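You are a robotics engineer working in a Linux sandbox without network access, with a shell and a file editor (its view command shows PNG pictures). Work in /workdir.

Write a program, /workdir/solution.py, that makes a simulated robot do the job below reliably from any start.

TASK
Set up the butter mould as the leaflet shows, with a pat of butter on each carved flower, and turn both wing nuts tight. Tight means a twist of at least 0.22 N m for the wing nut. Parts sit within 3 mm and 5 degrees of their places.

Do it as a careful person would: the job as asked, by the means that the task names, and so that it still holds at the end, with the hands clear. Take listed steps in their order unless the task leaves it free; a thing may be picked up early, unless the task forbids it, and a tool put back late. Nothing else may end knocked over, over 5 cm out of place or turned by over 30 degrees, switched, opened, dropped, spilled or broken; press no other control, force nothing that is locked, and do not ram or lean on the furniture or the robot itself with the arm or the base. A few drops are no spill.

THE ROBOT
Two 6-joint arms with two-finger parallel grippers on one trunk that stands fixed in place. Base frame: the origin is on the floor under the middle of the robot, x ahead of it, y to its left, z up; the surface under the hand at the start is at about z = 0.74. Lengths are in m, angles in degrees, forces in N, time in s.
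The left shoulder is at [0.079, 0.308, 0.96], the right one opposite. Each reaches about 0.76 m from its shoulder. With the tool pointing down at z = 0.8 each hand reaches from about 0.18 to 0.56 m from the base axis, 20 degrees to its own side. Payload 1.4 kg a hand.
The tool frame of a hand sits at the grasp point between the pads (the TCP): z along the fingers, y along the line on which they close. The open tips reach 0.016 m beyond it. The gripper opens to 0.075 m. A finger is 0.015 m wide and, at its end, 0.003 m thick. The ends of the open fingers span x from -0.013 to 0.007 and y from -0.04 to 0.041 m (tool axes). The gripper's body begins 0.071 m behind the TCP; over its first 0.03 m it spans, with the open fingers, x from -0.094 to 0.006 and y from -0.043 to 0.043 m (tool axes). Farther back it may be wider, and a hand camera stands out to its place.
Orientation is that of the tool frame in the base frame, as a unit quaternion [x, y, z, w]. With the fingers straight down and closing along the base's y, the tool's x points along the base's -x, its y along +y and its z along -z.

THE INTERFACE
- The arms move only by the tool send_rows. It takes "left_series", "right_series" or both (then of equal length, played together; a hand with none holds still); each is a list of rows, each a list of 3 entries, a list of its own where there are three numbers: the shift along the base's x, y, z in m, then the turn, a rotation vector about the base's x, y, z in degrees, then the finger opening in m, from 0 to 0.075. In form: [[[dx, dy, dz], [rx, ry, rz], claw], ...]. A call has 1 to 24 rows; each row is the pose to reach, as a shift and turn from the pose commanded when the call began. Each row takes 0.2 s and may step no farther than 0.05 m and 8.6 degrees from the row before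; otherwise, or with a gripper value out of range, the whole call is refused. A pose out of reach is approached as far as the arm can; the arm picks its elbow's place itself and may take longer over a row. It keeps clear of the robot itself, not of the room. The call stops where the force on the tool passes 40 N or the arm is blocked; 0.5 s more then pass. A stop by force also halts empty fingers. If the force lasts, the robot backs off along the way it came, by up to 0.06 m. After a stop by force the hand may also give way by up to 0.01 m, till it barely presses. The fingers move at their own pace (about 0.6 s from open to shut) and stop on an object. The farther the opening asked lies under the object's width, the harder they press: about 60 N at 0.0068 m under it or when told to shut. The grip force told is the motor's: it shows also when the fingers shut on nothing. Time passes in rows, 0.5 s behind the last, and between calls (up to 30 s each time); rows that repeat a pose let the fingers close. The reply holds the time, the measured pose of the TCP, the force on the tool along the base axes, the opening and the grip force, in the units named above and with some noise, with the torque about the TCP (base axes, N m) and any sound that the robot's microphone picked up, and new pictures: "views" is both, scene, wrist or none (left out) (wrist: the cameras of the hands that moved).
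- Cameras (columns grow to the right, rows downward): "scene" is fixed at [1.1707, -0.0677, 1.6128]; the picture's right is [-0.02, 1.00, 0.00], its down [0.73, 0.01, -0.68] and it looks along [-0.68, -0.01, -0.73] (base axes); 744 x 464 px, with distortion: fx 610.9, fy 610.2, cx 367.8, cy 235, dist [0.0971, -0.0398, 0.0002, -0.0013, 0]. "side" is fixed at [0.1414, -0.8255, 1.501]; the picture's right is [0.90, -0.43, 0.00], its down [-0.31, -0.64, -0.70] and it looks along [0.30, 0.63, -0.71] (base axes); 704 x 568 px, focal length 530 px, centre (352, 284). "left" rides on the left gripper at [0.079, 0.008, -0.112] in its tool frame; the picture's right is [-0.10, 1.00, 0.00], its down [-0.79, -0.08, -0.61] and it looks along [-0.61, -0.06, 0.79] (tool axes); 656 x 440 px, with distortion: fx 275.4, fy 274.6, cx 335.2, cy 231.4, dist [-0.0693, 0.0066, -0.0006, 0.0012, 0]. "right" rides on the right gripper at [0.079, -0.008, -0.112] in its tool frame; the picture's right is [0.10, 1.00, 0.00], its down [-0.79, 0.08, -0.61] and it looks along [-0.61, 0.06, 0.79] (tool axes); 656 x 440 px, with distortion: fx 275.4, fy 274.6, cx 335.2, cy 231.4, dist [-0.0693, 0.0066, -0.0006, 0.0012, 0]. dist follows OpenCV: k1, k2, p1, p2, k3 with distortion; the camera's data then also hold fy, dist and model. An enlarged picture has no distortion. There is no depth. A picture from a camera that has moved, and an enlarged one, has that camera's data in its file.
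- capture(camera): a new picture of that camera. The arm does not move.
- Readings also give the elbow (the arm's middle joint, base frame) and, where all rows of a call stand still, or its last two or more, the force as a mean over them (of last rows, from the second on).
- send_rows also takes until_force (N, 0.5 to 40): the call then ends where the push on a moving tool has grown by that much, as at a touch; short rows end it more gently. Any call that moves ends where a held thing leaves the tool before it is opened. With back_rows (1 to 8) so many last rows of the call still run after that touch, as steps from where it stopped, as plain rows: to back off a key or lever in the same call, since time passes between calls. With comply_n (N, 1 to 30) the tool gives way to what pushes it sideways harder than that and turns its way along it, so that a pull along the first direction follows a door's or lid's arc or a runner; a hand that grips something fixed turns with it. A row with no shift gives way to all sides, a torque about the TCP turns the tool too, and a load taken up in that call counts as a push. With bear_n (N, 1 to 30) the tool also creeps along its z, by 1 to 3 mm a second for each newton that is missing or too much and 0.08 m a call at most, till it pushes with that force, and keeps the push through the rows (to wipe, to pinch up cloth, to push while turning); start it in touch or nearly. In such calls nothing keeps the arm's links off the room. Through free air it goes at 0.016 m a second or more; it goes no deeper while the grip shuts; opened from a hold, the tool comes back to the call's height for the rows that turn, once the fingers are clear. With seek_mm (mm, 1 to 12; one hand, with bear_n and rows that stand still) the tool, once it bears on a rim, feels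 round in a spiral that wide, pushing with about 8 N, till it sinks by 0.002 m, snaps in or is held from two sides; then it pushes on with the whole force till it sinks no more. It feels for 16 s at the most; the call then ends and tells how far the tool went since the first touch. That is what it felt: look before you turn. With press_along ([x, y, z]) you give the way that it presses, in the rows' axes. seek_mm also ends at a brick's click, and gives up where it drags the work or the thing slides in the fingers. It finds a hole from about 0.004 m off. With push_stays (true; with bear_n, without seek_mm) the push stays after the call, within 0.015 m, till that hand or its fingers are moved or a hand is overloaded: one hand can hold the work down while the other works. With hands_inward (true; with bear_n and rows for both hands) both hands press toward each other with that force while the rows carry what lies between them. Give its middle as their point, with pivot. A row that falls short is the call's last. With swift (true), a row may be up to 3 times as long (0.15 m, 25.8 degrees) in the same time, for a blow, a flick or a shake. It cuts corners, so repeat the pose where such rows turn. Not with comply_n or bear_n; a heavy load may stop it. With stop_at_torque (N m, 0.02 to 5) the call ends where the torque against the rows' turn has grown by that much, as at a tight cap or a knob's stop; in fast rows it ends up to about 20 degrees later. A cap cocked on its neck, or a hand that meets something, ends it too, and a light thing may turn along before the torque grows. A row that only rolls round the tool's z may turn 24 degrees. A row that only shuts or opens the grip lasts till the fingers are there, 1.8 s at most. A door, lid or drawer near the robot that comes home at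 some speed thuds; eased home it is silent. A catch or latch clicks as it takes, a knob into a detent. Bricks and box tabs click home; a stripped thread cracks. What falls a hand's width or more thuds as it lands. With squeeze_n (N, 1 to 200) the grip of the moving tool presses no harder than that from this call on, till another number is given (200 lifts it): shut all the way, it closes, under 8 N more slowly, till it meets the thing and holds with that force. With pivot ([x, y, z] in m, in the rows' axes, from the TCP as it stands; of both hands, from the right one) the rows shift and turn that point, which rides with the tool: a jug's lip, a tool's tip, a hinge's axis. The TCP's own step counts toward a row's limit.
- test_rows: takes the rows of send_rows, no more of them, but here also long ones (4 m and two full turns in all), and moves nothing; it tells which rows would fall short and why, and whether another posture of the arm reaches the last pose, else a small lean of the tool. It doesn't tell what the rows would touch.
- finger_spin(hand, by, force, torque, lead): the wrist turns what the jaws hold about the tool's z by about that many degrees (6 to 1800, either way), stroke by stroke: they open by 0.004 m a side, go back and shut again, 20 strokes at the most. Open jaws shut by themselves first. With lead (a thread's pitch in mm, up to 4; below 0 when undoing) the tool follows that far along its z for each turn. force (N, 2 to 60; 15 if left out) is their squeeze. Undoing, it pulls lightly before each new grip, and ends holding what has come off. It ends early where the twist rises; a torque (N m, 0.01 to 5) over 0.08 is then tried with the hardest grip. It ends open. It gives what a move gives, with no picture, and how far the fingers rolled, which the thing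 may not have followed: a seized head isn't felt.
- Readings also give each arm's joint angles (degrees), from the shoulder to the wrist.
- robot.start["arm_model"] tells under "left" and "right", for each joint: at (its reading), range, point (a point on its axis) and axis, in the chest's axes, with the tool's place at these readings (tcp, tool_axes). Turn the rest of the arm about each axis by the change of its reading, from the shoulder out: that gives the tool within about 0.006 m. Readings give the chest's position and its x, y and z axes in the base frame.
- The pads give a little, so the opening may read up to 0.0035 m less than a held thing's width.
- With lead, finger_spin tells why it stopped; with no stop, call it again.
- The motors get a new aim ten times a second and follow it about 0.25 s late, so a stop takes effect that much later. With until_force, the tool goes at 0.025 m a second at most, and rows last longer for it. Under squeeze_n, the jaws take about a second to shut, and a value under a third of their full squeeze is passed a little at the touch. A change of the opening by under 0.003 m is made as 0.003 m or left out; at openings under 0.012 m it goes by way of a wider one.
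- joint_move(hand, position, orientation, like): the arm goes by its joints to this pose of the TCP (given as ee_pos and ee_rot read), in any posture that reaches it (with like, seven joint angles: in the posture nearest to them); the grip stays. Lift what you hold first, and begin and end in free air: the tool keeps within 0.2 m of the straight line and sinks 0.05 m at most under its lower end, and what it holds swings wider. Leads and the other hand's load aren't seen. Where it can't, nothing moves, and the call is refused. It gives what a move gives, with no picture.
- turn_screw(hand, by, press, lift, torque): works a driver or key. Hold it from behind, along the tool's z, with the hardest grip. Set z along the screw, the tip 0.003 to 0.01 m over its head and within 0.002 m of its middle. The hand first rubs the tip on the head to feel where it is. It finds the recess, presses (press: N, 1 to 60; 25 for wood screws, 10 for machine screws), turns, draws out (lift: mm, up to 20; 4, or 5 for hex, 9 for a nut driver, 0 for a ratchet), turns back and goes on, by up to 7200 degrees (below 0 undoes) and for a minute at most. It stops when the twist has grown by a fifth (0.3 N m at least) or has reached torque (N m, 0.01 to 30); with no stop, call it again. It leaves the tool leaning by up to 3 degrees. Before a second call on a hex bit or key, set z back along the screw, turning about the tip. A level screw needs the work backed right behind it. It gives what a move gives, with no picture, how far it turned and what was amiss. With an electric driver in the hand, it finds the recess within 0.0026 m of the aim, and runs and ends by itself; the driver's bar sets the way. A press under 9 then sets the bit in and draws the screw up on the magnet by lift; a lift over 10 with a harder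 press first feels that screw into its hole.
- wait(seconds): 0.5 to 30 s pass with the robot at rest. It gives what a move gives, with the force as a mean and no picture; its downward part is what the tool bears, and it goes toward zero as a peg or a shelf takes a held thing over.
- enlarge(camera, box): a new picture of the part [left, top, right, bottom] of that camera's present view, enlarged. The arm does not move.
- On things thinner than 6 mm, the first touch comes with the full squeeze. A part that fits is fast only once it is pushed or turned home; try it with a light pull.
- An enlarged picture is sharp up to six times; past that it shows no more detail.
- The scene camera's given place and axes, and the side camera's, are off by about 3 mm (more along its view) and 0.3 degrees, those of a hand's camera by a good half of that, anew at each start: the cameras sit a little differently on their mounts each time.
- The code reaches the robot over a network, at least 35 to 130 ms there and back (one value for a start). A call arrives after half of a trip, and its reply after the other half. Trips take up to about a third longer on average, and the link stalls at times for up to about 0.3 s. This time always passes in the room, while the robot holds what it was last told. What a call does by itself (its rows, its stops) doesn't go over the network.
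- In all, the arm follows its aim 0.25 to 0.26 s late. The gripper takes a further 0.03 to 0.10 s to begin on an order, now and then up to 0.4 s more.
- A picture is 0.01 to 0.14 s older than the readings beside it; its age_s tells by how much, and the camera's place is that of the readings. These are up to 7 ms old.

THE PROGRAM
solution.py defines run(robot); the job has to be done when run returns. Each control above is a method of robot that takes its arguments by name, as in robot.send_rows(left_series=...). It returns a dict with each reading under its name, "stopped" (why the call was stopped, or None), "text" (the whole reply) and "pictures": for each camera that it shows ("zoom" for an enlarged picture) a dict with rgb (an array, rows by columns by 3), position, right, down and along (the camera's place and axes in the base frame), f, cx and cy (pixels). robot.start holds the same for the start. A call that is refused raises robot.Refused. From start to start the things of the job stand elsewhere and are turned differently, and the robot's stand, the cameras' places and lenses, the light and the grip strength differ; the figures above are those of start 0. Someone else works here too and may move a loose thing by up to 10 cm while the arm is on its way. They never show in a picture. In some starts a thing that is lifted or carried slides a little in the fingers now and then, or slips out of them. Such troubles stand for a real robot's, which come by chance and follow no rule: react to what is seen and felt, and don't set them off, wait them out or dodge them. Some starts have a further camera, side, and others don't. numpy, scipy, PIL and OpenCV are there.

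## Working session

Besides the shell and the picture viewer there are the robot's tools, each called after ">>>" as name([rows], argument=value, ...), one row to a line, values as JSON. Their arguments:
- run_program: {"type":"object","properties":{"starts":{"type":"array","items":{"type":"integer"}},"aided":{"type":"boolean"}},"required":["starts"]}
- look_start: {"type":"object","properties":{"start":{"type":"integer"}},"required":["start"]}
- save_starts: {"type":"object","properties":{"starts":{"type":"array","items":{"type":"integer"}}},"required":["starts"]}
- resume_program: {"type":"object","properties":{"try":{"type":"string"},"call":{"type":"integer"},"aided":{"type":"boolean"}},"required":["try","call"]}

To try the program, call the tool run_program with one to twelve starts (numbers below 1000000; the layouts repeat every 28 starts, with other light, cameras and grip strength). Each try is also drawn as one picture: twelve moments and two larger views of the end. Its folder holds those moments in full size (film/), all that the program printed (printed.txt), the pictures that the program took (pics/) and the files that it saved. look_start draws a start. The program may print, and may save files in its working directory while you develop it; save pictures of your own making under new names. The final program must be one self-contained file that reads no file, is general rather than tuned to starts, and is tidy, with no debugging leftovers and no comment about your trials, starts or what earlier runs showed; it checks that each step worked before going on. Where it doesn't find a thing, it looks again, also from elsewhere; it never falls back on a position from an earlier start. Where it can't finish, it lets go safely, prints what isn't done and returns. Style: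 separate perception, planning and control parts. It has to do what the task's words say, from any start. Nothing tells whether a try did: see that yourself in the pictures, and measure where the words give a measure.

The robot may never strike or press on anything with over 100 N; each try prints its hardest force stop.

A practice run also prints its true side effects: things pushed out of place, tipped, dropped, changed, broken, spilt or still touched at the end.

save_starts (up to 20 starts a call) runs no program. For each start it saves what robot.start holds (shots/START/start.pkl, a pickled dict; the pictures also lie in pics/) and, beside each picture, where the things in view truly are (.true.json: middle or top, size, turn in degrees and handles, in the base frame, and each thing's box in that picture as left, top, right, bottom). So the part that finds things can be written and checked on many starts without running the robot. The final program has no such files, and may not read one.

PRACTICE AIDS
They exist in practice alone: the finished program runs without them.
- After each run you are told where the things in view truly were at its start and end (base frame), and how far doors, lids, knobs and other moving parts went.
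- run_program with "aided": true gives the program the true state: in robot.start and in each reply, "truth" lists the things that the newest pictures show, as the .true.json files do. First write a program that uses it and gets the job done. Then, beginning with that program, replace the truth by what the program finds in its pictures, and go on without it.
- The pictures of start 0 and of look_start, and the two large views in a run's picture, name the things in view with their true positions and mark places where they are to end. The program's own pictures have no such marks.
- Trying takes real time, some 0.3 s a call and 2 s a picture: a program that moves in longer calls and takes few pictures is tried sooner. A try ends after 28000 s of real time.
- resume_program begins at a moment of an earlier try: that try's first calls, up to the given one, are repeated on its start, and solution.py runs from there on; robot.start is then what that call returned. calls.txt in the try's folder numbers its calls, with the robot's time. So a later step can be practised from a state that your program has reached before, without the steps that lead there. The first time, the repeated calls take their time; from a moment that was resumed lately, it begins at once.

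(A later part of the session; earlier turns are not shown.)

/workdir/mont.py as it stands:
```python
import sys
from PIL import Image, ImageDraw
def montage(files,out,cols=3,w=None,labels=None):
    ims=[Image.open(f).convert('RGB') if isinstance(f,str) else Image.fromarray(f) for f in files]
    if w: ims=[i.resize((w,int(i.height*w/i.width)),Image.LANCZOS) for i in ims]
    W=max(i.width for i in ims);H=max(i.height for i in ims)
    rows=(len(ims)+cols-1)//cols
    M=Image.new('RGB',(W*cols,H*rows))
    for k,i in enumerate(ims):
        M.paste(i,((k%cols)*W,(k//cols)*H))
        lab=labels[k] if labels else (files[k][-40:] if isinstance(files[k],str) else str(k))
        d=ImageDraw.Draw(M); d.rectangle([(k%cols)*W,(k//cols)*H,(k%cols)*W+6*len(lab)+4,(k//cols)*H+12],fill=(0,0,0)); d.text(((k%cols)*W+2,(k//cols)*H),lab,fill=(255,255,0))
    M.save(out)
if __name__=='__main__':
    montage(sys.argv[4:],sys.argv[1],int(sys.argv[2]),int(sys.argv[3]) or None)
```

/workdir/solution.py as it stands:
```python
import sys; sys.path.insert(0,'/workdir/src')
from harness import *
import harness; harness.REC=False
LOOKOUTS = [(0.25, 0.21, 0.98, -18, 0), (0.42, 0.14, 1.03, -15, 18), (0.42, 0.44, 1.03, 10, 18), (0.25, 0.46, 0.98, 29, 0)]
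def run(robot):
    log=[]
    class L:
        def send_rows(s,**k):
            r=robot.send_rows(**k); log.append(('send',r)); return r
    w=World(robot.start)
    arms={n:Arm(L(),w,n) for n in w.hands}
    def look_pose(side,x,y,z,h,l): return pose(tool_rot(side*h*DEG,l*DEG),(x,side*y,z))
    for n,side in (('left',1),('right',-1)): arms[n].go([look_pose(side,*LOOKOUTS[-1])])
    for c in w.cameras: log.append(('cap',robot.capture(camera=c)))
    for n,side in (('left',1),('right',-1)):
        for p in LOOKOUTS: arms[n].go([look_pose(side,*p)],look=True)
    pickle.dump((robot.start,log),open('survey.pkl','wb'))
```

>>> run_program(starts=[0,1,2,3,4,5,6,7,8,9], aided=true)

```text
start 0: the program crashed; ended at 2 s after 1 calls; force stops 0; side effects: none; picture: runs/036_start0/film.png
truly, at the start (base frame, m): mould base middle [0.47, -0.093, 0.8], turned -92.0 degrees; long side middle [0.372, 0.305, 0.776], turned 24.0 degrees; long side middle [0.393, 0.259, 0.776], turned 24.0 degrees; cross board middle [0.413, 0.213, 0.773], turned 24.0 degrees; cross board middle [0.434, 0.168, 0.773], turned 24.0 degrees; cross board middle [0.454, 0.122, 0.773], turned 24.0 degrees; carved plate middle [0.692, 0.129, 0.746], turned -144.0 degrees; butter pat middle [0.379, -0.377, 0.762], turned 6.0 degrees; pressing block middle [0.338, 0.031, 0.756], turned 16.0 degrees; carved plate middle [0.592, -0.404, 0.746], turned 141.0 degrees; butter pat middle [0.388, -0.462, 0.762], turned 6.0 degrees; pressing block middle [0.347, -0.088, 0.756], turned -159.0 degrees; press bar middle [0.286, -0.421, 0.747], turned -93.0 degrees; wing nut middle [0.582, 0.013, 0.749], turned -137.0 degrees; wing nut middle [0.629, -0.217, 0.749], turned 76.0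 degrees; butter slate middle [0.383, -0.419, 0.744], turned -84.0 degrees
truly, at the end (base frame, m): mould base middle [0.47, -0.093, 0.8], turned -92.0 degrees; long side middle [0.372, 0.305, 0.776], turned 24.0 degrees; long side middle [0.393, 0.259, 0.776], turned 24.0 degrees; cross board middle [0.413, 0.213, 0.773], turned 24.0 degrees; cross board middle [0.434, 0.168, 0.773], turned 24.0 degrees; cross board middle [0.454, 0.122, 0.773], turned 24.0 degrees; carved plate middle [0.692, 0.129, 0.746], turned -144.0 degrees; butter pat middle [0.379, -0.377, 0.762], turned 6.0 degrees; pressing block middle [0.338, 0.031, 0.756], turned 16.0 degrees; carved plate middle [0.592, -0.404, 0.746], turned 141.0 degrees; butter pat middle [0.388, -0.462, 0.762], turned 6.0 degrees; pressing block middle [0.347, -0.088, 0.756], turned -159.0 degrees; press bar middle [0.286, -0.421, 0.747], turned -93.0 degrees; wing nut middle [0.582, 0.013, 0.749], turned -137.0 degrees; wing nut middle [0.629, -0.217, 0.749], turned 76.0 degrees; butter slate middle [0.383, -0.419, 0.744], turned -84.0 degrees
Traceback (most recent call last):
  File "solution.py", line 13, in run
    for n,side in (('left',1),('right',-1)): arms[n].go([look_pose(side,*LOOKOUTS[-1])])
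                                             ~~~~~~~~~~^^^^^^^^^^^^^^^^^^^^^^^^^^^^^^^^^
  File "/workdir/src/harness.py", line 102, in go_logged
    GOLOG.append(dict(n=s.link.n,arm=s.name,q0=q0,qs=[s.hand.joints_for(t) for t in tools],aim=s.kin.solve(s.aim)[0],q=s.hand.joints_for(s.hand.tool),free=k.get('free',True),lag=s.lag.state.copy(),force=s.hand.force))
                        ^^^^^^^^
AttributeError: 'L' object has no attribute 'n'

start 1: the program crashed; ended at 2 s after 1 calls; force stops 0; side effects: none; picture: runs/036_start1/film.png
truly, at the start (base frame, m): mould base middle [0.537, 0.208, 0.8], turned -97.0 degrees; long side middle [0.375, 0.525, 0.776], turned -6.0 degrees; long side middle [0.37, 0.475, 0.776], turned -6.0 degrees; cross board middle [0.364, 0.426, 0.773], turned -6.0 degrees; cross board middle [0.359, 0.376, 0.773], turned -6.0 degrees; cross board middle [0.353, 0.326, 0.773], turned -6.0 degrees; carved plate middle [0.692, 0.458, 0.746], turned -97.0 degrees; butter pat middle [0.449, -0.141, 0.762], turned -19.0 degrees; pressing block middle [0.591, 0.421, 0.756], turned 87.0 degrees; carved plate middle [0.559, -0.165, 0.746], turned -73.0 degrees; butter pat middle [0.421, -0.222, 0.762], turned -19.0 degrees; pressing block middle [0.531, -0.346, 0.756], turned 23.0 degrees; press bar middle [0.298, -0.175, 0.747], turned -84.0 degrees; wing nut middle [0.309, 0.233, 0.749], turned -83.0 degrees; wing nut middle [0.497, -0.036, 0.749], turned 0.0 degrees; board stand middle [0.364, 0.426, 0.75], turned -96.0 degrees
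truly, at the end (base frame, m): mould base middle [0.537, 0.208, 0.8], turned -97.0 degrees; long side middle [0.375, 0.525, 0.776], turned -6.0 degrees; long side middle [0.37, 0.475, 0.776], turned -6.0 degrees; cross board middle [0.364, 0.426, 0.773], turned -6.0 degrees; cross board middle [0.359, 0.376, 0.773], turned -6.0 degrees; cross board middle [0.353, 0.326, 0.773], turned -6.0 degrees; carved plate middle [0.692, 0.458, 0.746], turned -97.0 degrees; butter pat middle [0.449, -0.141, 0.762], turned -19.0 degrees; pressing block middle [0.591, 0.421, 0.756], turned 87.0 degrees; carved plate middle [0.559, -0.165, 0.746], turned -73.0 degrees; butter pat middle [0.421, -0.222, 0.762], turned -19.0 degrees; pressing block middle [0.531, -0.346, 0.756], turned 23.0 degrees; press bar middle [0.298, -0.175, 0.747], turned -84.0 degrees; wing nut middle [0.309, 0.233, 0.749], turned -83.0 degrees; wing nut middle [0.497, -0.036, 0.749], turned 0.0 degrees; board stand middle [0.364, 0.426, 0.75], turned -96.0 degrees
Traceback (most recent call last):
  File "solution.py", line 13, in run
    for n,side in (('left',1),('right',-1)): arms[n].go([look_pose(side,*LOOKOUTS[-1])])
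                                             ~~~~~~~~~~^^^^^^^^^^^^^^^^^^^^^^^^^^^^^^^^^
  File "/workdir/src/harness.py", line 102, in go_logged
    GOLOG.append(dict(n=s.link.n,arm=s.name,q0=q0,qs=[s.hand.joints_for(t) for t in tools],aim=s.kin.solve(s.aim)[0],q=s.hand.joints_for(s.hand.tool),free=k.get('free',True),lag=s.lag.state.copy(),force=s.hand.force))
                        ^^^^^^^^
AttributeError: 'L' object has no attribute 'n'

start 2: the program crashed; ended at 2 s after 1 calls; force stops 0; side effects: none; picture: runs/036_start2/film.png
truly, at the start (base frame, m): mould base middle [0.384, 0.16, 0.8], turned 9.0 degrees; long side middle [0.34, 0.54, 0.776], turned 1.0 degrees; long side middle [0.341, 0.49, 0.776], turned 1.0 degrees; cross board middle [0.341, 0.44, 0.773], turned 1.0 degrees; cross board middle [0.342, 0.39, 0.773], turned 1.0 degrees; cross board middle [0.343, 0.34, 0.773], turned 1.0 degrees; carved plate middle [0.649, 0.5, 0.746], turned 153.0 degrees; butter pat middle [0.46, -0.018, 0.762], turned 3.0 degrees; pressing block middle [0.488, 0.392, 0.756], turned -153.0 degrees; carved plate middle [0.538, -0.294, 0.746], turned -170.0 degrees; butter pat middle [0.464, -0.104, 0.762], turned 3.0 degrees; pressing block middle [0.398, -0.228, 0.756], turned 81.0 degrees; press bar middle [0.291, -0.144, 0.747], turned -77.0 degrees; wing nut middle [0.242, 0.315, 0.749], turned 54.0 degrees; wing nut middle [0.471, 0.295, 0.749], turned -84.0 degrees; board stand middle [0.341, 0.44, 0.75], turned -89.0 degrees
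truly, at the end (base frame, m): mould base middle [0.384, 0.16, 0.8], turned 9.0 degrees; long side middle [0.34, 0.54, 0.776], turned 1.0 degrees; long side middle [0.341, 0.49, 0.776], turned 1.0 degrees; cross board middle [0.341, 0.44, 0.773], turned 1.0 degrees; cross board middle [0.342, 0.39, 0.773], turned 1.0 degrees; cross board middle [0.343, 0.34, 0.773], turned 1.0 degrees; carved plate middle [0.649, 0.5, 0.746], turned 153.0 degrees; butter pat middle [0.46, -0.018, 0.762], turned 3.0 degrees; pressing block middle [0.488, 0.392, 0.756], turned -153.0 degrees; carved plate middle [0.538, -0.294, 0.746], turned -170.0 degrees; butter pat middle [0.464, -0.104, 0.762], turned 3.0 degrees; pressing block middle [0.398, -0.228, 0.756], turned 81.0 degrees; press bar middle [0.291, -0.144, 0.747], turned -77.0 degrees; wing nut middle [0.242, 0.315, 0.749], turned 54.0 degrees; wing nut middle [0.471, 0.295, 0.749], turned -84.0 degrees; board stand middle [0.341, 0.44, 0.75], turned -89.0 degrees
Traceback (most recent call last):
  File "solution.py", line 13, in run
    for n,side in (('left',1),('right',-1)): arms[n].go([look_pose(side,*LOOKOUTS[-1])])
                                             ~~~~~~~~~~^^^^^^^^^^^^^^^^^^^^^^^^^^^^^^^^^
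  File "/workdir/src/harness.py", line 102, in go_logged
    GOLOG.append(dict(n=s.link.n,arm=s.name,q0=q0,qs=[s.hand.joints_for(t) for t in tools],aim=s.kin.solve(s.aim)[0],q=s.hand.joints_for(s.hand.tool),free=k.get('free',True),lag=s.lag.state.copy(),force=s.hand.force))
                        ^^^^^^^^
AttributeError: 'L' object has no attribute 'n'

start 3: the program crashed; ended at 3 s after 1 calls; force stops 0; side effects: none; picture: runs/036_start3/film.png
truly, at the start (base frame, m): mould base middle [0.481, -0.015, 0.8], turned -87.0 degrees; long side middle [0.375, 0.405, 0.776], turned -9.0 degrees; long side middle [0.367, 0.355, 0.776], turned -9.0 degrees; cross board middle [0.36, 0.306, 0.773], turned -9.0 degrees; cross board middle [0.352, 0.256, 0.773], turned -9.0 degrees; cross board middle [0.345, 0.207, 0.773], turned -9.0 degrees; carved plate middle [0.542, 0.42, 0.746], turned -51.0 degrees; butter pat middle [0.366, -0.286, 0.762], turned -1.0 degrees; pressing block middle [0.528, 0.28, 0.756], turned -10.0 degrees; carved plate middle [0.518, -0.24, 0.746], turned 33.0 degrees; butter pat middle [0.365, -0.372, 0.762], turned -1.0 degrees; pressing block middle [0.595, -0.492, 0.756], turned -109.0 degrees; press bar middle [0.259, -0.282, 0.747], turned -98.0 degrees; wing nut middle [0.358, 0.015, 0.749], turned 55.0 degrees; wing nut middle [0.284, 0.021, 0.749], turned -166.0 degrees; board stand middle [0.36, 0.306, 0.75], turned -99.0 degrees
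truly, at the end (base frame, m): mould base middle [0.481, -0.015, 0.8], turned -87.0 degrees; long side middle [0.375, 0.405, 0.776], turned -9.0 degrees; long side middle [0.367, 0.355, 0.776], turned -9.0 degrees; cross board middle [0.36, 0.306, 0.773], turned -9.0 degrees; cross board middle [0.352, 0.256, 0.773], turned -9.0 degrees; cross board middle [0.345, 0.207, 0.773], turned -9.0 degrees; carved plate middle [0.542, 0.42, 0.746], turned -51.0 degrees; butter pat middle [0.366, -0.286, 0.762], turned -1.0 degrees; pressing block middle [0.528, 0.28, 0.756], turned -10.0 degrees; carved plate middle [0.518, -0.24, 0.746], turned 33.0 degrees; butter pat middle [0.365, -0.372, 0.762], turned -1.0 degrees; pressing block middle [0.595, -0.492, 0.756], turned -109.0 degrees; press bar middle [0.259, -0.282, 0.747], turned -98.0 degrees; wing nut middle [0.358, 0.015, 0.749], turned 55.0 degrees; wing nut middle [0.284, 0.021, 0.749], turned -166.0 degrees; board stand middle [0.36, 0.306, 0.75], turned -99.0 degrees
Traceback (most recent call last):
  File "solution.py", line 13, in run
    for n,side in (('left',1),('right',-1)): arms[n].go([look_pose(side,*LOOKOUTS[-1])])
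                                             ~~~~~~~~~~^^^^^^^^^^^^^^^^^^^^^^^^^^^^^^^^^
  File "/workdir/src/harness.py", line 102, in go_logged
    GOLOG.append(dict(n=s.link.n,arm=s.name,q0=q0,qs=[s.hand.joints_for(t) for t in tools],aim=s.kin.solve(s.aim)[0],q=s.hand.joints_for(s.hand.tool),free=k.get('free',True),lag=s.lag.state.copy(),force=s.hand.force))
                        ^^^^^^^^
AttributeError: 'L' object has no attribute 'n'

start 4: the program crashed; ended at 2 s after 1 calls; force stops 0; side effects: none; picture: runs/036_start4/film.png
truly, at the start (base frame, m): mould base middle [0.371, 0.197, 0.8], turned -176.0 degrees; long side middle [0.285, 0.645, 0.776], turned 0.0 degrees; long side middle [0.285, 0.595, 0.776], turned 0.0 degrees; cross board middle [0.285, 0.545, 0.773], turned 0.0 degrees; cross board middle [0.285, 0.495, 0.773], turned 0.0 degrees; cross board middle [0.285, 0.445, 0.773], turned 0.0 degrees; carved plate middle [0.446, 0.403, 0.746], turned -159.0 degrees; butter pat middle [0.302, -0.029, 0.762], turned 1.0 degrees; pressing block middle [0.427, 0.504, 0.756], turned -49.0 degrees; carved plate middle [0.628, -0.12, 0.746], turned 30.0 degrees; butter pat middle [0.304, -0.115, 0.762], turned 1.0 degrees; pressing block middle [0.48, 0.039, 0.756], turned 157.0 degrees; press bar middle [0.363, -0.244, 0.747], turned -23.0 degrees; wing nut middle [0.214, 0.365, 0.749], turned 174.0 degrees; wing nut middle [0.183, 0.486, 0.749], turned 72.0 degrees; butter slate middle [0.303, -0.072, 0.744], turned -89.0 degrees
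truly, at the end (base frame, m): mould base middle [0.371, 0.197, 0.8], turned -176.0 degrees; long side middle [0.285, 0.645, 0.776], turned 0.0 degrees; long side middle [0.285, 0.595, 0.776], turned 0.0 degrees; cross board middle [0.285, 0.545, 0.773], turned 0.0 degrees; cross board middle [0.285, 0.495, 0.773], turned 0.0 degrees; cross board middle [0.285, 0.445, 0.773], turned 0.0 degrees; carved plate middle [0.446, 0.403, 0.746], turned -159.0 degrees; butter pat middle [0.302, -0.029, 0.762], turned 1.0 degrees; pressing block middle [0.427, 0.504, 0.756], turned -49.0 degrees; carved plate middle [0.628, -0.12, 0.746], turned 30.0 degrees; butter pat middle [0.304, -0.115, 0.762], turned 1.0 degrees; pressing block middle [0.48, 0.039, 0.756], turned 157.0 degrees; press bar middle [0.363, -0.244, 0.747], turned -23.0 degrees; wing nut middle [0.214, 0.365, 0.749], turned 174.0 degrees; wing nut middle [0.183, 0.486, 0.749], turned 72.0 degrees; butter slate middle [0.303, -0.072, 0.744], turned -89.0 degrees
Traceback (most recent call last):
  File "solution.py", line 13, in run
    for n,side in (('left',1),('right',-1)): arms[n].go([look_pose(side,*LOOKOUTS[-1])])
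                                             ~~~~~~~~~~^^^^^^^^^^^^^^^^^^^^^^^^^^^^^^^^^
  File "/workdir/src/harness.py", line 102, in go_logged
    GOLOG.append(dict(n=s.link.n,arm=s.name,q0=q0,qs=[s.hand.joints_for(t) for t in tools],aim=s.kin.solve(s.aim)[0],q=s.hand.joints_for(s.hand.tool),free=k.get('free',True),lag=s.lag.state.copy(),force=s.hand.force))
                        ^^^^^^^^
AttributeError: 'L' object has no attribute 'n'

start 5: the program crashed; ended at 2 s after 1 calls; force stops 0; side effects: none; picture: runs/036_start5/film.png
truly, at the start (base frame, m): mould base middle [0.484, 0.091, 0.8], turned 94.0 degrees; long side middle [0.318, 0.461, 0.776], turned 2.0 degrees; long side middle [0.319, 0.411, 0.776], turned 2.0 degrees; cross board middle [0.321, 0.361, 0.773], turned 2.0 degrees; cross board middle [0.322, 0.311, 0.773], turned 2.0 degrees; cross board middle [0.323, 0.261, 0.773], turned 2.0 degrees; carved plate middle [0.561, 0.337, 0.746], turned -38.0 degrees; butter pat middle [0.367, -0.197, 0.762], turned -15.0 degrees; pressing block middle [0.439, 0.351, 0.756], turned -147.0 degrees; carved plate middle [0.383, -0.386, 0.746], turned -179.0 degrees; butter pat middle [0.344, -0.28, 0.762], turned -15.0 degrees; pressing block middle [0.529, -0.284, 0.756], turned -74.0 degrees; press bar middle [0.237, -0.256, 0.747], turned -83.0 degrees; wing nut middle [0.466, -0.122, 0.749], turned -59.0 degrees; wing nut middle [0.229, 0.045, 0.749], turned -133.0 degrees; butter slate middle [0.355, -0.239, 0.744], turned -105.0 degrees
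truly, at the end (base frame, m): mould base middle [0.484, 0.091, 0.8], turned 94.0 degrees; long side middle [0.318, 0.461, 0.776], turned 2.0 degrees; long side middle [0.319, 0.411, 0.776], turned 2.0 degrees; cross board middle [0.321, 0.361, 0.773], turned 2.0 degrees; cross board middle [0.322, 0.311, 0.773], turned 2.0 degrees; cross board middle [0.323, 0.261, 0.773], turned 2.0 degrees; carved plate middle [0.561, 0.337, 0.746], turned -38.0 degrees; butter pat middle [0.367, -0.197, 0.762], turned -15.0 degrees; pressing block middle [0.439, 0.351, 0.756], turned -147.0 degrees; carved plate middle [0.383, -0.386, 0.746], turned -179.0 degrees; butter pat middle [0.344, -0.28, 0.762], turned -15.0 degrees; pressing block middle [0.529, -0.284, 0.756], turned -74.0 degrees; press bar middle [0.237, -0.256, 0.747], turned -83.0 degrees; wing nut middle [0.466, -0.122, 0.749], turned -59.0 degrees; wing nut middle [0.229, 0.045, 0.749], turned -133.0 degrees; butter slate middle [0.355, -0.239, 0.744], turned -105.0 degrees
Traceback (most recent call last):
  File "solution.py", line 13, in run
    for n,side in (('left',1),('right',-1)): arms[n].go([look_pose(side,*LOOKOUTS[-1])])
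                                             ~~~~~~~~~~^^^^^^^^^^^^^^^^^^^^^^^^^^^^^^^^^
  File "/workdir/src/harness.py", line 102, in go_logged
    GOLOG.append(dict(n=s.link.n,arm=s.name,q0=q0,qs=[s.hand.joints_for(t) for t in tools],aim=s.kin.solve(s.aim)[0],q=s.hand.joints_for(s.hand.tool),free=k.get('free',True),lag=s.lag.state.copy(),force=s.hand.force))
                        ^^^^^^^^
AttributeError: 'L' object has no attribute 'n'

start 6: the program crashed; ended at 2 s after 1 calls; force stops 0; side effects: none; picture: runs/036_start6/film.png
truly, at the start (base frame, m): mould base middle [0.516, 0.102, 0.8], turned -87.0 degrees; long side middle [0.361, 0.48, 0.776], turned -3.0 degrees; long side middle [0.358, 0.43, 0.776], turned -3.0 degrees; cross board middle [0.356, 0.38, 0.773], turned -3.0 degrees; cross board middle [0.354, 0.33, 0.773], turned -3.0 degrees; cross board middle [0.351, 0.28, 0.773], turned -3.0 degrees; carved plate middle [0.668, 0.41, 0.746], turned -168.0 degrees; butter pat middle [0.392, -0.158, 0.762], turned 5.0 degrees; pressing block middle [0.544, 0.325, 0.756], turned -148.0 degrees; carved plate middle [0.592, -0.308, 0.746], turned 120.0 degrees; butter pat middle [0.399, -0.243, 0.762], turned 5.0 degrees; pressing block middle [0.363, 0.061, 0.756], turned -97.0 degrees; press bar middle [0.513, -0.318, 0.747], turned 91.0 degrees; wing nut middle [0.29, 0.046, 0.749], turned 113.0 degrees; wing nut middle [0.343, 0.155, 0.749], turned -172.0 degrees; board stand middle [0.356, 0.38, 0.75], turned -93.0 degrees
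truly, at the end (base frame, m): mould base middle [0.516, 0.102, 0.8], turned -87.0 degrees; long side middle [0.361, 0.48, 0.776], turned -3.0 degrees; long side middle [0.358, 0.43, 0.776], turned -3.0 degrees; cross board middle [0.356, 0.38, 0.773], turned -3.0 degrees; cross board middle [0.354, 0.33, 0.773], turned -3.0 degrees; cross board middle [0.351, 0.28, 0.773], turned -3.0 degrees; carved plate middle [0.668, 0.41, 0.746], turned -168.0 degrees; butter pat middle [0.392, -0.158, 0.762], turned 5.0 degrees; pressing block middle [0.544, 0.325, 0.756], turned -148.0 degrees; carved plate middle [0.592, -0.308, 0.746], turned 120.0 degrees; butter pat middle [0.399, -0.243, 0.762], turned 5.0 degrees; pressing block middle [0.363, 0.061, 0.756], turned -97.0 degrees; press bar middle [0.513, -0.318, 0.747], turned 91.0 degrees; wing nut middle [0.29, 0.046, 0.749], turned 113.0 degrees; wing nut middle [0.343, 0.155, 0.749], turned -172.0 degrees; board stand middle [0.356, 0.38, 0.75], turned -93.0 degrees
Traceback (most recent call last):
  File "solution.py", line 13, in run
    for n,side in (('left',1),('right',-1)): arms[n].go([look_pose(side,*LOOKOUTS[-1])])
                                             ~~~~~~~~~~^^^^^^^^^^^^^^^^^^^^^^^^^^^^^^^^^
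  File "/workdir/src/harness.py", line 102, in go_logged
    GOLOG.append(dict(n=s.link.n,arm=s.name,q0=q0,qs=[s.hand.joints_for(t) for t in tools],aim=s.kin.solve(s.aim)[0],q=s.hand.joints_for(s.hand.tool),free=k.get('free',True),lag=s.lag.state.copy(),force=s.hand.force))
                        ^^^^^^^^
AttributeError: 'L' object has no attribute 'n'

start 7: the program crashed; ended at 3 s after 1 calls; force stops 0; side effects: none; picture: runs/036_start7/film.png
truly, at the start (base frame, m): mould base middle [0.527, -0.044, 0.8], turned -81.0 degrees; long side middle [0.362, 0.342, 0.776], turned 2.0 degrees; long side middle [0.364, 0.292, 0.776], turned 2.0 degrees; cross board middle [0.365, 0.242, 0.773], turned 2.0 degrees; cross board middle [0.367, 0.192, 0.773], turned 2.0 degrees; cross board middle [0.368, 0.142, 0.773], turned 2.0 degrees; carved plate middle [0.66, 0.258, 0.746], turned 163.0 degrees; butter pat middle [0.479, -0.291, 0.762], turned -8.0 degrees; pressing block middle [0.341, 0.003, 0.756], turned 1.0 degrees; carved plate middle [0.4, -0.516, 0.746], turned -35.0 degrees; butter pat middle [0.468, -0.376, 0.762], turned -8.0 degrees; pressing block middle [0.63, -0.435, 0.756], turned 91.0 degrees; press bar middle [0.348, -0.269, 0.747], turned 88.0 degrees; wing nut middle [0.384, 0.062, 0.749], turned 13.0 degrees; wing nut middle [0.352, -0.076, 0.749], turned -170.0 degrees; board stand middle [0.365, 0.242, 0.75], turned -88.0 degrees
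truly, at the end (base frame, m): mould base middle [0.527, -0.044, 0.8], turned -81.0 degrees; long side middle [0.362, 0.342, 0.776], turned 2.0 degrees; long side middle [0.364, 0.292, 0.776], turned 2.0 degrees; cross board middle [0.365, 0.242, 0.773], turned 2.0 degrees; cross board middle [0.367, 0.192, 0.773], turned 2.0 degrees; cross board middle [0.368, 0.142, 0.773], turned 2.0 degrees; carved plate middle [0.66, 0.258, 0.746], turned 163.0 degrees; butter pat middle [0.479, -0.291, 0.762], turned -8.0 degrees; pressing block middle [0.341, 0.003, 0.756], turned 1.0 degrees; carved plate middle [0.4, -0.516, 0.746], turned -35.0 degrees; butter pat middle [0.468, -0.376, 0.762], turned -8.0 degrees; pressing block middle [0.63, -0.435, 0.756], turned 91.0 degrees; press bar middle [0.348, -0.269, 0.747], turned 88.0 degrees; wing nut middle [0.384, 0.062, 0.749], turned 13.0 degrees; wing nut middle [0.352, -0.076, 0.749], turned -170.0 degrees; board stand middle [0.365, 0.242, 0.75], turned -88.0 degrees
Traceback (most recent call last):
  File "solution.py", line 13, in run
    for n,side in (('left',1),('right',-1)): arms[n].go([look_pose(side,*LOOKOUTS[-1])])
                                             ~~~~~~~~~~^^^^^^^^^^^^^^^^^^^^^^^^^^^^^^^^^
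  File "/workdir/src/harness.py", line 102, in go_logged
    GOLOG.append(dict(n=s.link.n,arm=s.name,q0=q0,qs=[s.hand.joints_for(t) for t in tools],aim=s.kin.solve(s.aim)[0],q=s.hand.joints_for(s.hand.tool),free=k.get('free',True),lag=s.lag.state.copy(),force=s.hand.force))
                        ^^^^^^^^
AttributeError: 'L' object has no attribute 'n'

start 8: the program crashed; ended at 3 s after 1 calls; force stops 0; side effects: none; picture: runs/036_start8/film.png
truly, at the start (base frame, m): mould base middle [0.542, 0.108, 0.8], turned 80.0 degrees; long side middle [0.369, 0.459, 0.776], turned 0.0 degrees; long side middle [0.369, 0.409, 0.776], turned 0.0 degrees; cross board middle [0.369, 0.359, 0.773], turned 0.0 degrees; cross board middle [0.369, 0.309, 0.773], turned 0.0 degrees; cross board middle [0.369, 0.259, 0.773], turned 0.0 degrees; carved plate middle [0.579, 0.384, 0.746], turned -72.0 degrees; butter pat middle [0.392, -0.228, 0.762], turned -4.0 degrees; pressing block middle [0.373, 0.05, 0.756], turned -65.0 degrees; carved plate middle [0.646, -0.333, 0.746], turned -172.0 degrees; butter pat middle [0.386, -0.314, 0.762], turned -4.0 degrees; pressing block middle [0.491, -0.091, 0.756], turned 104.0 degrees; press bar middle [0.287, -0.305, 0.747], turned -91.0 degrees; wing nut middle [0.404, -0.053, 0.749], turned 71.0 degrees; wing nut middle [0.591, -0.102, 0.749], turned 91.0 degrees; little fir middle [0.38, -0.59, 0.767], turned -90.0 degrees
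truly, at the end (base frame, m): mould base middle [0.542, 0.108, 0.8], turned 80.0 degrees; long side middle [0.369, 0.459, 0.776], turned 0.0 degrees; long side middle [0.369, 0.409, 0.776], turned 0.0 degrees; cross board middle [0.369, 0.359, 0.773], turned 0.0 degrees; cross board middle [0.369, 0.309, 0.773], turned 0.0 degrees; cross board middle [0.369, 0.259, 0.773], turned 0.0 degrees; carved plate middle [0.579, 0.384, 0.746], turned -72.0 degrees; butter pat middle [0.392, -0.228, 0.762], turned -4.0 degrees; pressing block middle [0.373, 0.05, 0.756], turned -65.0 degrees; carved plate middle [0.646, -0.333, 0.746], turned -172.0 degrees; butter pat middle [0.386, -0.314, 0.762], turned -4.0 degrees; pressing block middle [0.491, -0.091, 0.756], turned 104.0 degrees; press bar middle [0.287, -0.305, 0.747], turned -91.0 degrees; wing nut middle [0.404, -0.053, 0.749], turned 71.0 degrees; wing nut middle [0.591, -0.102, 0.749], turned 91.0 degrees; little fir middle [0.38, -0.59, 0.767], turned -90.0 degrees
Traceback (most recent call last):
  File "solution.py", line 13, in run
    for n,side in (('left',1),('right',-1)): arms[n].go([look_pose(side,*LOOKOUTS[-1])])
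                                             ~~~~~~~~~~^^^^^^^^^^^^^^^^^^^^^^^^^^^^^^^^^
  File "/workdir/src/harness.py", line 102, in go_logged
    GOLOG.append(dict(n=s.link.n,arm=s.name,q0=q0,qs=[s.hand.joints_for(t) for t in tools],aim=s.kin.solve(s.aim)[0],q=s.hand.joints_for(s.hand.tool),free=k.get('free',True),lag=s.lag.state.copy(),force=s.hand.force))
                        ^^^^^^^^
AttributeError: 'L' object has no attribute 'n'

start 9: the program crashed; ended at 2 s after 1 calls; force stops 0; side effects: none; picture: runs/036_start9/film.png
truly, at the start (base frame, m): mould base middle [0.462, -0.016, 0.8], turned -81.0 degrees; long side middle [0.362, 0.397, 0.776], turned -1.0 degrees; long side middle [0.361, 0.347, 0.776], turned -1.0 degrees; cross board middle [0.36, 0.297, 0.773], turned -1.0 degrees; cross board middle [0.36, 0.247, 0.773], turned -1.0 degrees; cross board middle [0.359, 0.197, 0.773], turned -1.0 degrees; carved plate middle [0.513, 0.238, 0.746], turned 38.0 degrees; butter pat middle [0.434, -0.234, 0.762], turned -6.0 degrees; pressing block middle [0.67, 0.363, 0.756], turned -72.0 degrees; carved plate middle [0.413, -0.449, 0.746], turned -161.0 degrees; butter pat middle [0.424, -0.32, 0.762], turned -6.0 degrees; pressing block middle [0.592, -0.33, 0.756], turned 78.0 degrees; press bar middle [0.284, -0.156, 0.747], turned -85.0 degrees; wing nut middle [0.621, -0.116, 0.749], turned -74.0 degrees; wing nut middle [0.272, 0.111, 0.749], turned 92.0 degrees; board stand middle [0.36, 0.297, 0.75], turned -91.0 degrees
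truly, at the end (base frame, m): mould base middle [0.462, -0.016, 0.8], turned -81.0 degrees; long side middle [0.362, 0.397, 0.776], turned -1.0 degrees; long side middle [0.361, 0.347, 0.776], turned -1.0 degrees; cross board middle [0.36, 0.297, 0.773], turned -1.0 degrees; cross board middle [0.36, 0.247, 0.773], turned -1.0 degrees; cross board middle [0.359, 0.197, 0.773], turned -1.0 degrees; carved plate middle [0.513, 0.238, 0.746], turned 38.0 degrees; butter pat middle [0.434, -0.234, 0.762], turned -6.0 degrees; pressing block middle [0.67, 0.363, 0.756], turned -72.0 degrees; carved plate middle [0.413, -0.449, 0.746], turned -161.0 degrees; butter pat middle [0.424, -0.32, 0.762], turned -6.0 degrees; pressing block middle [0.592, -0.33, 0.756], turned 78.0 degrees; press bar middle [0.284, -0.156, 0.747], turned -85.0 degrees; wing nut middle [0.621, -0.116, 0.749], turned -74.0 degrees; wing nut middle [0.272, 0.111, 0.749], turned 92.0 degrees; butter slate middle [0.429, -0.277, 0.744], turned -96.0 degrees
Traceback (most recent call last):
  File "solution.py", line 13, in run
    for n,side in (('left',1),('right',-1)): arms[n].go([look_pose(side,*LOOKOUTS[-1])])
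                                             ~~~~~~~~~~^^^^^^^^^^^^^^^^^^^^^^^^^^^^^^^^^
  File "/workdir/src/harness.py", line 102, in go_logged
    GOLOG.append(dict(n=s.link.n,arm=s.name,q0=q0,qs=[s.hand.joints_for(t) for t in tools],aim=s.kin.solve(s.aim)[0],q=s.hand.joints_for(s.hand.tool),free=k.get('free',True),lag=s.lag.state.copy(),force=s.hand.force))
                        ^^^^^^^^
AttributeError: 'L' object has no attribute 'n'
```

```bash
cd /workdir; sed -i 's/^from harness import \*/from job import *\nimport pickle/; /^import harness/d' solution.py; cat solution.py | head -5; rm -rf runs/036_*
```

```text
import sys; sys.path.insert(0,'/workdir/src')
from job import *
import pickle
LOOKOUTS = [(0.25, 0.21, 0.98, -18, 0), (0.42, 0.14, 1.03, -15, 18), (0.42, 0.44, 1.03, 10, 18), (0.25, 0.46, 0.98, 29, 0)]
def run(robot):
```

>>> run_program(starts=[4], aided=true)

```text
start 4: the program ran to its end; ended at 22 s after 12 calls; force stops 0; side effects: none; picture: runs/037_start4/film.png
truly, at the start (base frame, m): mould base middle [0.371, 0.197, 0.8], turned -176.0 degrees; long side middle [0.285, 0.645, 0.776], turned 0.0 degrees; long side middle [0.285, 0.595, 0.776], turned 0.0 degrees; cross board middle [0.285, 0.545, 0.773], turned 0.0 degrees; cross board middle [0.285, 0.495, 0.773], turned 0.0 degrees; cross board middle [0.285, 0.445, 0.773], turned 0.0 degrees; carved plate middle [0.446, 0.403, 0.746], turned -159.0 degrees; butter pat middle [0.302, -0.029, 0.762], turned 1.0 degrees; pressing block middle [0.427, 0.504, 0.756], turned -49.0 degrees; carved plate middle [0.628, -0.12, 0.746], turned 30.0 degrees; butter pat middle [0.304, -0.115, 0.762], turned 1.0 degrees; pressing block middle [0.48, 0.039,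 0.756], turned 157.0 degrees; press bar middle [0.363, -0.244, 0.747], turned -23.0 degrees; wing nut middle [0.214, 0.365, 0.749], turned 174.0 degrees; wing nut middle [0.183, 0.486, 0.749], turned 72.0 degrees; butter slate middle [0.303, -0.072, 0.744], turned -89.0 degrees
truly, at the end (base frame, m): mould base middle [0.371, 0.197, 0.8], turned -176.0 degrees; long side middle [0.285, 0.645, 0.776], turned 0.0 degrees; long side middle [0.285, 0.595, 0.776], turned 0.0 degrees; cross board middle [0.285, 0.545, 0.773], turned 0.0 degrees; cross board middle [0.285, 0.495, 0.773], turned 0.0 degrees; cross board middle [0.285, 0.445, 0.773], turned 0.0 degrees; carved plate middle [0.446, 0.403, 0.746], turned -159.0 degrees; butter pat middle [0.302, -0.029, 0.762], turned 1.0 degrees; pressing block middle [0.427, 0.504, 0.756], turned -49.0 degrees; carved plate middle [0.628, -0.12, 0.746], turned 30.0 degrees; butter pat middle [0.304, -0.115, 0.762], turned 1.0 degrees; pressing block middle [0.48, 0.039, 0.756], turned 157.0 degrees; press bar middle [0.363, -0.244, 0.747], turned -23.0 degrees; wing nut middle [0.214, 0.365, 0.749], turned 174.0 degrees; wing nut middle [0.183, 0.486, 0.749], turned 72.0 degrees; little fir middle [0.28, -0.465, 0.767], turned -90.0 degrees
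```

```bash
cd /workdir; python mont.py v/a.png 4 480 runs/037_start4/pics/*.png
```

```text
(no output)
```

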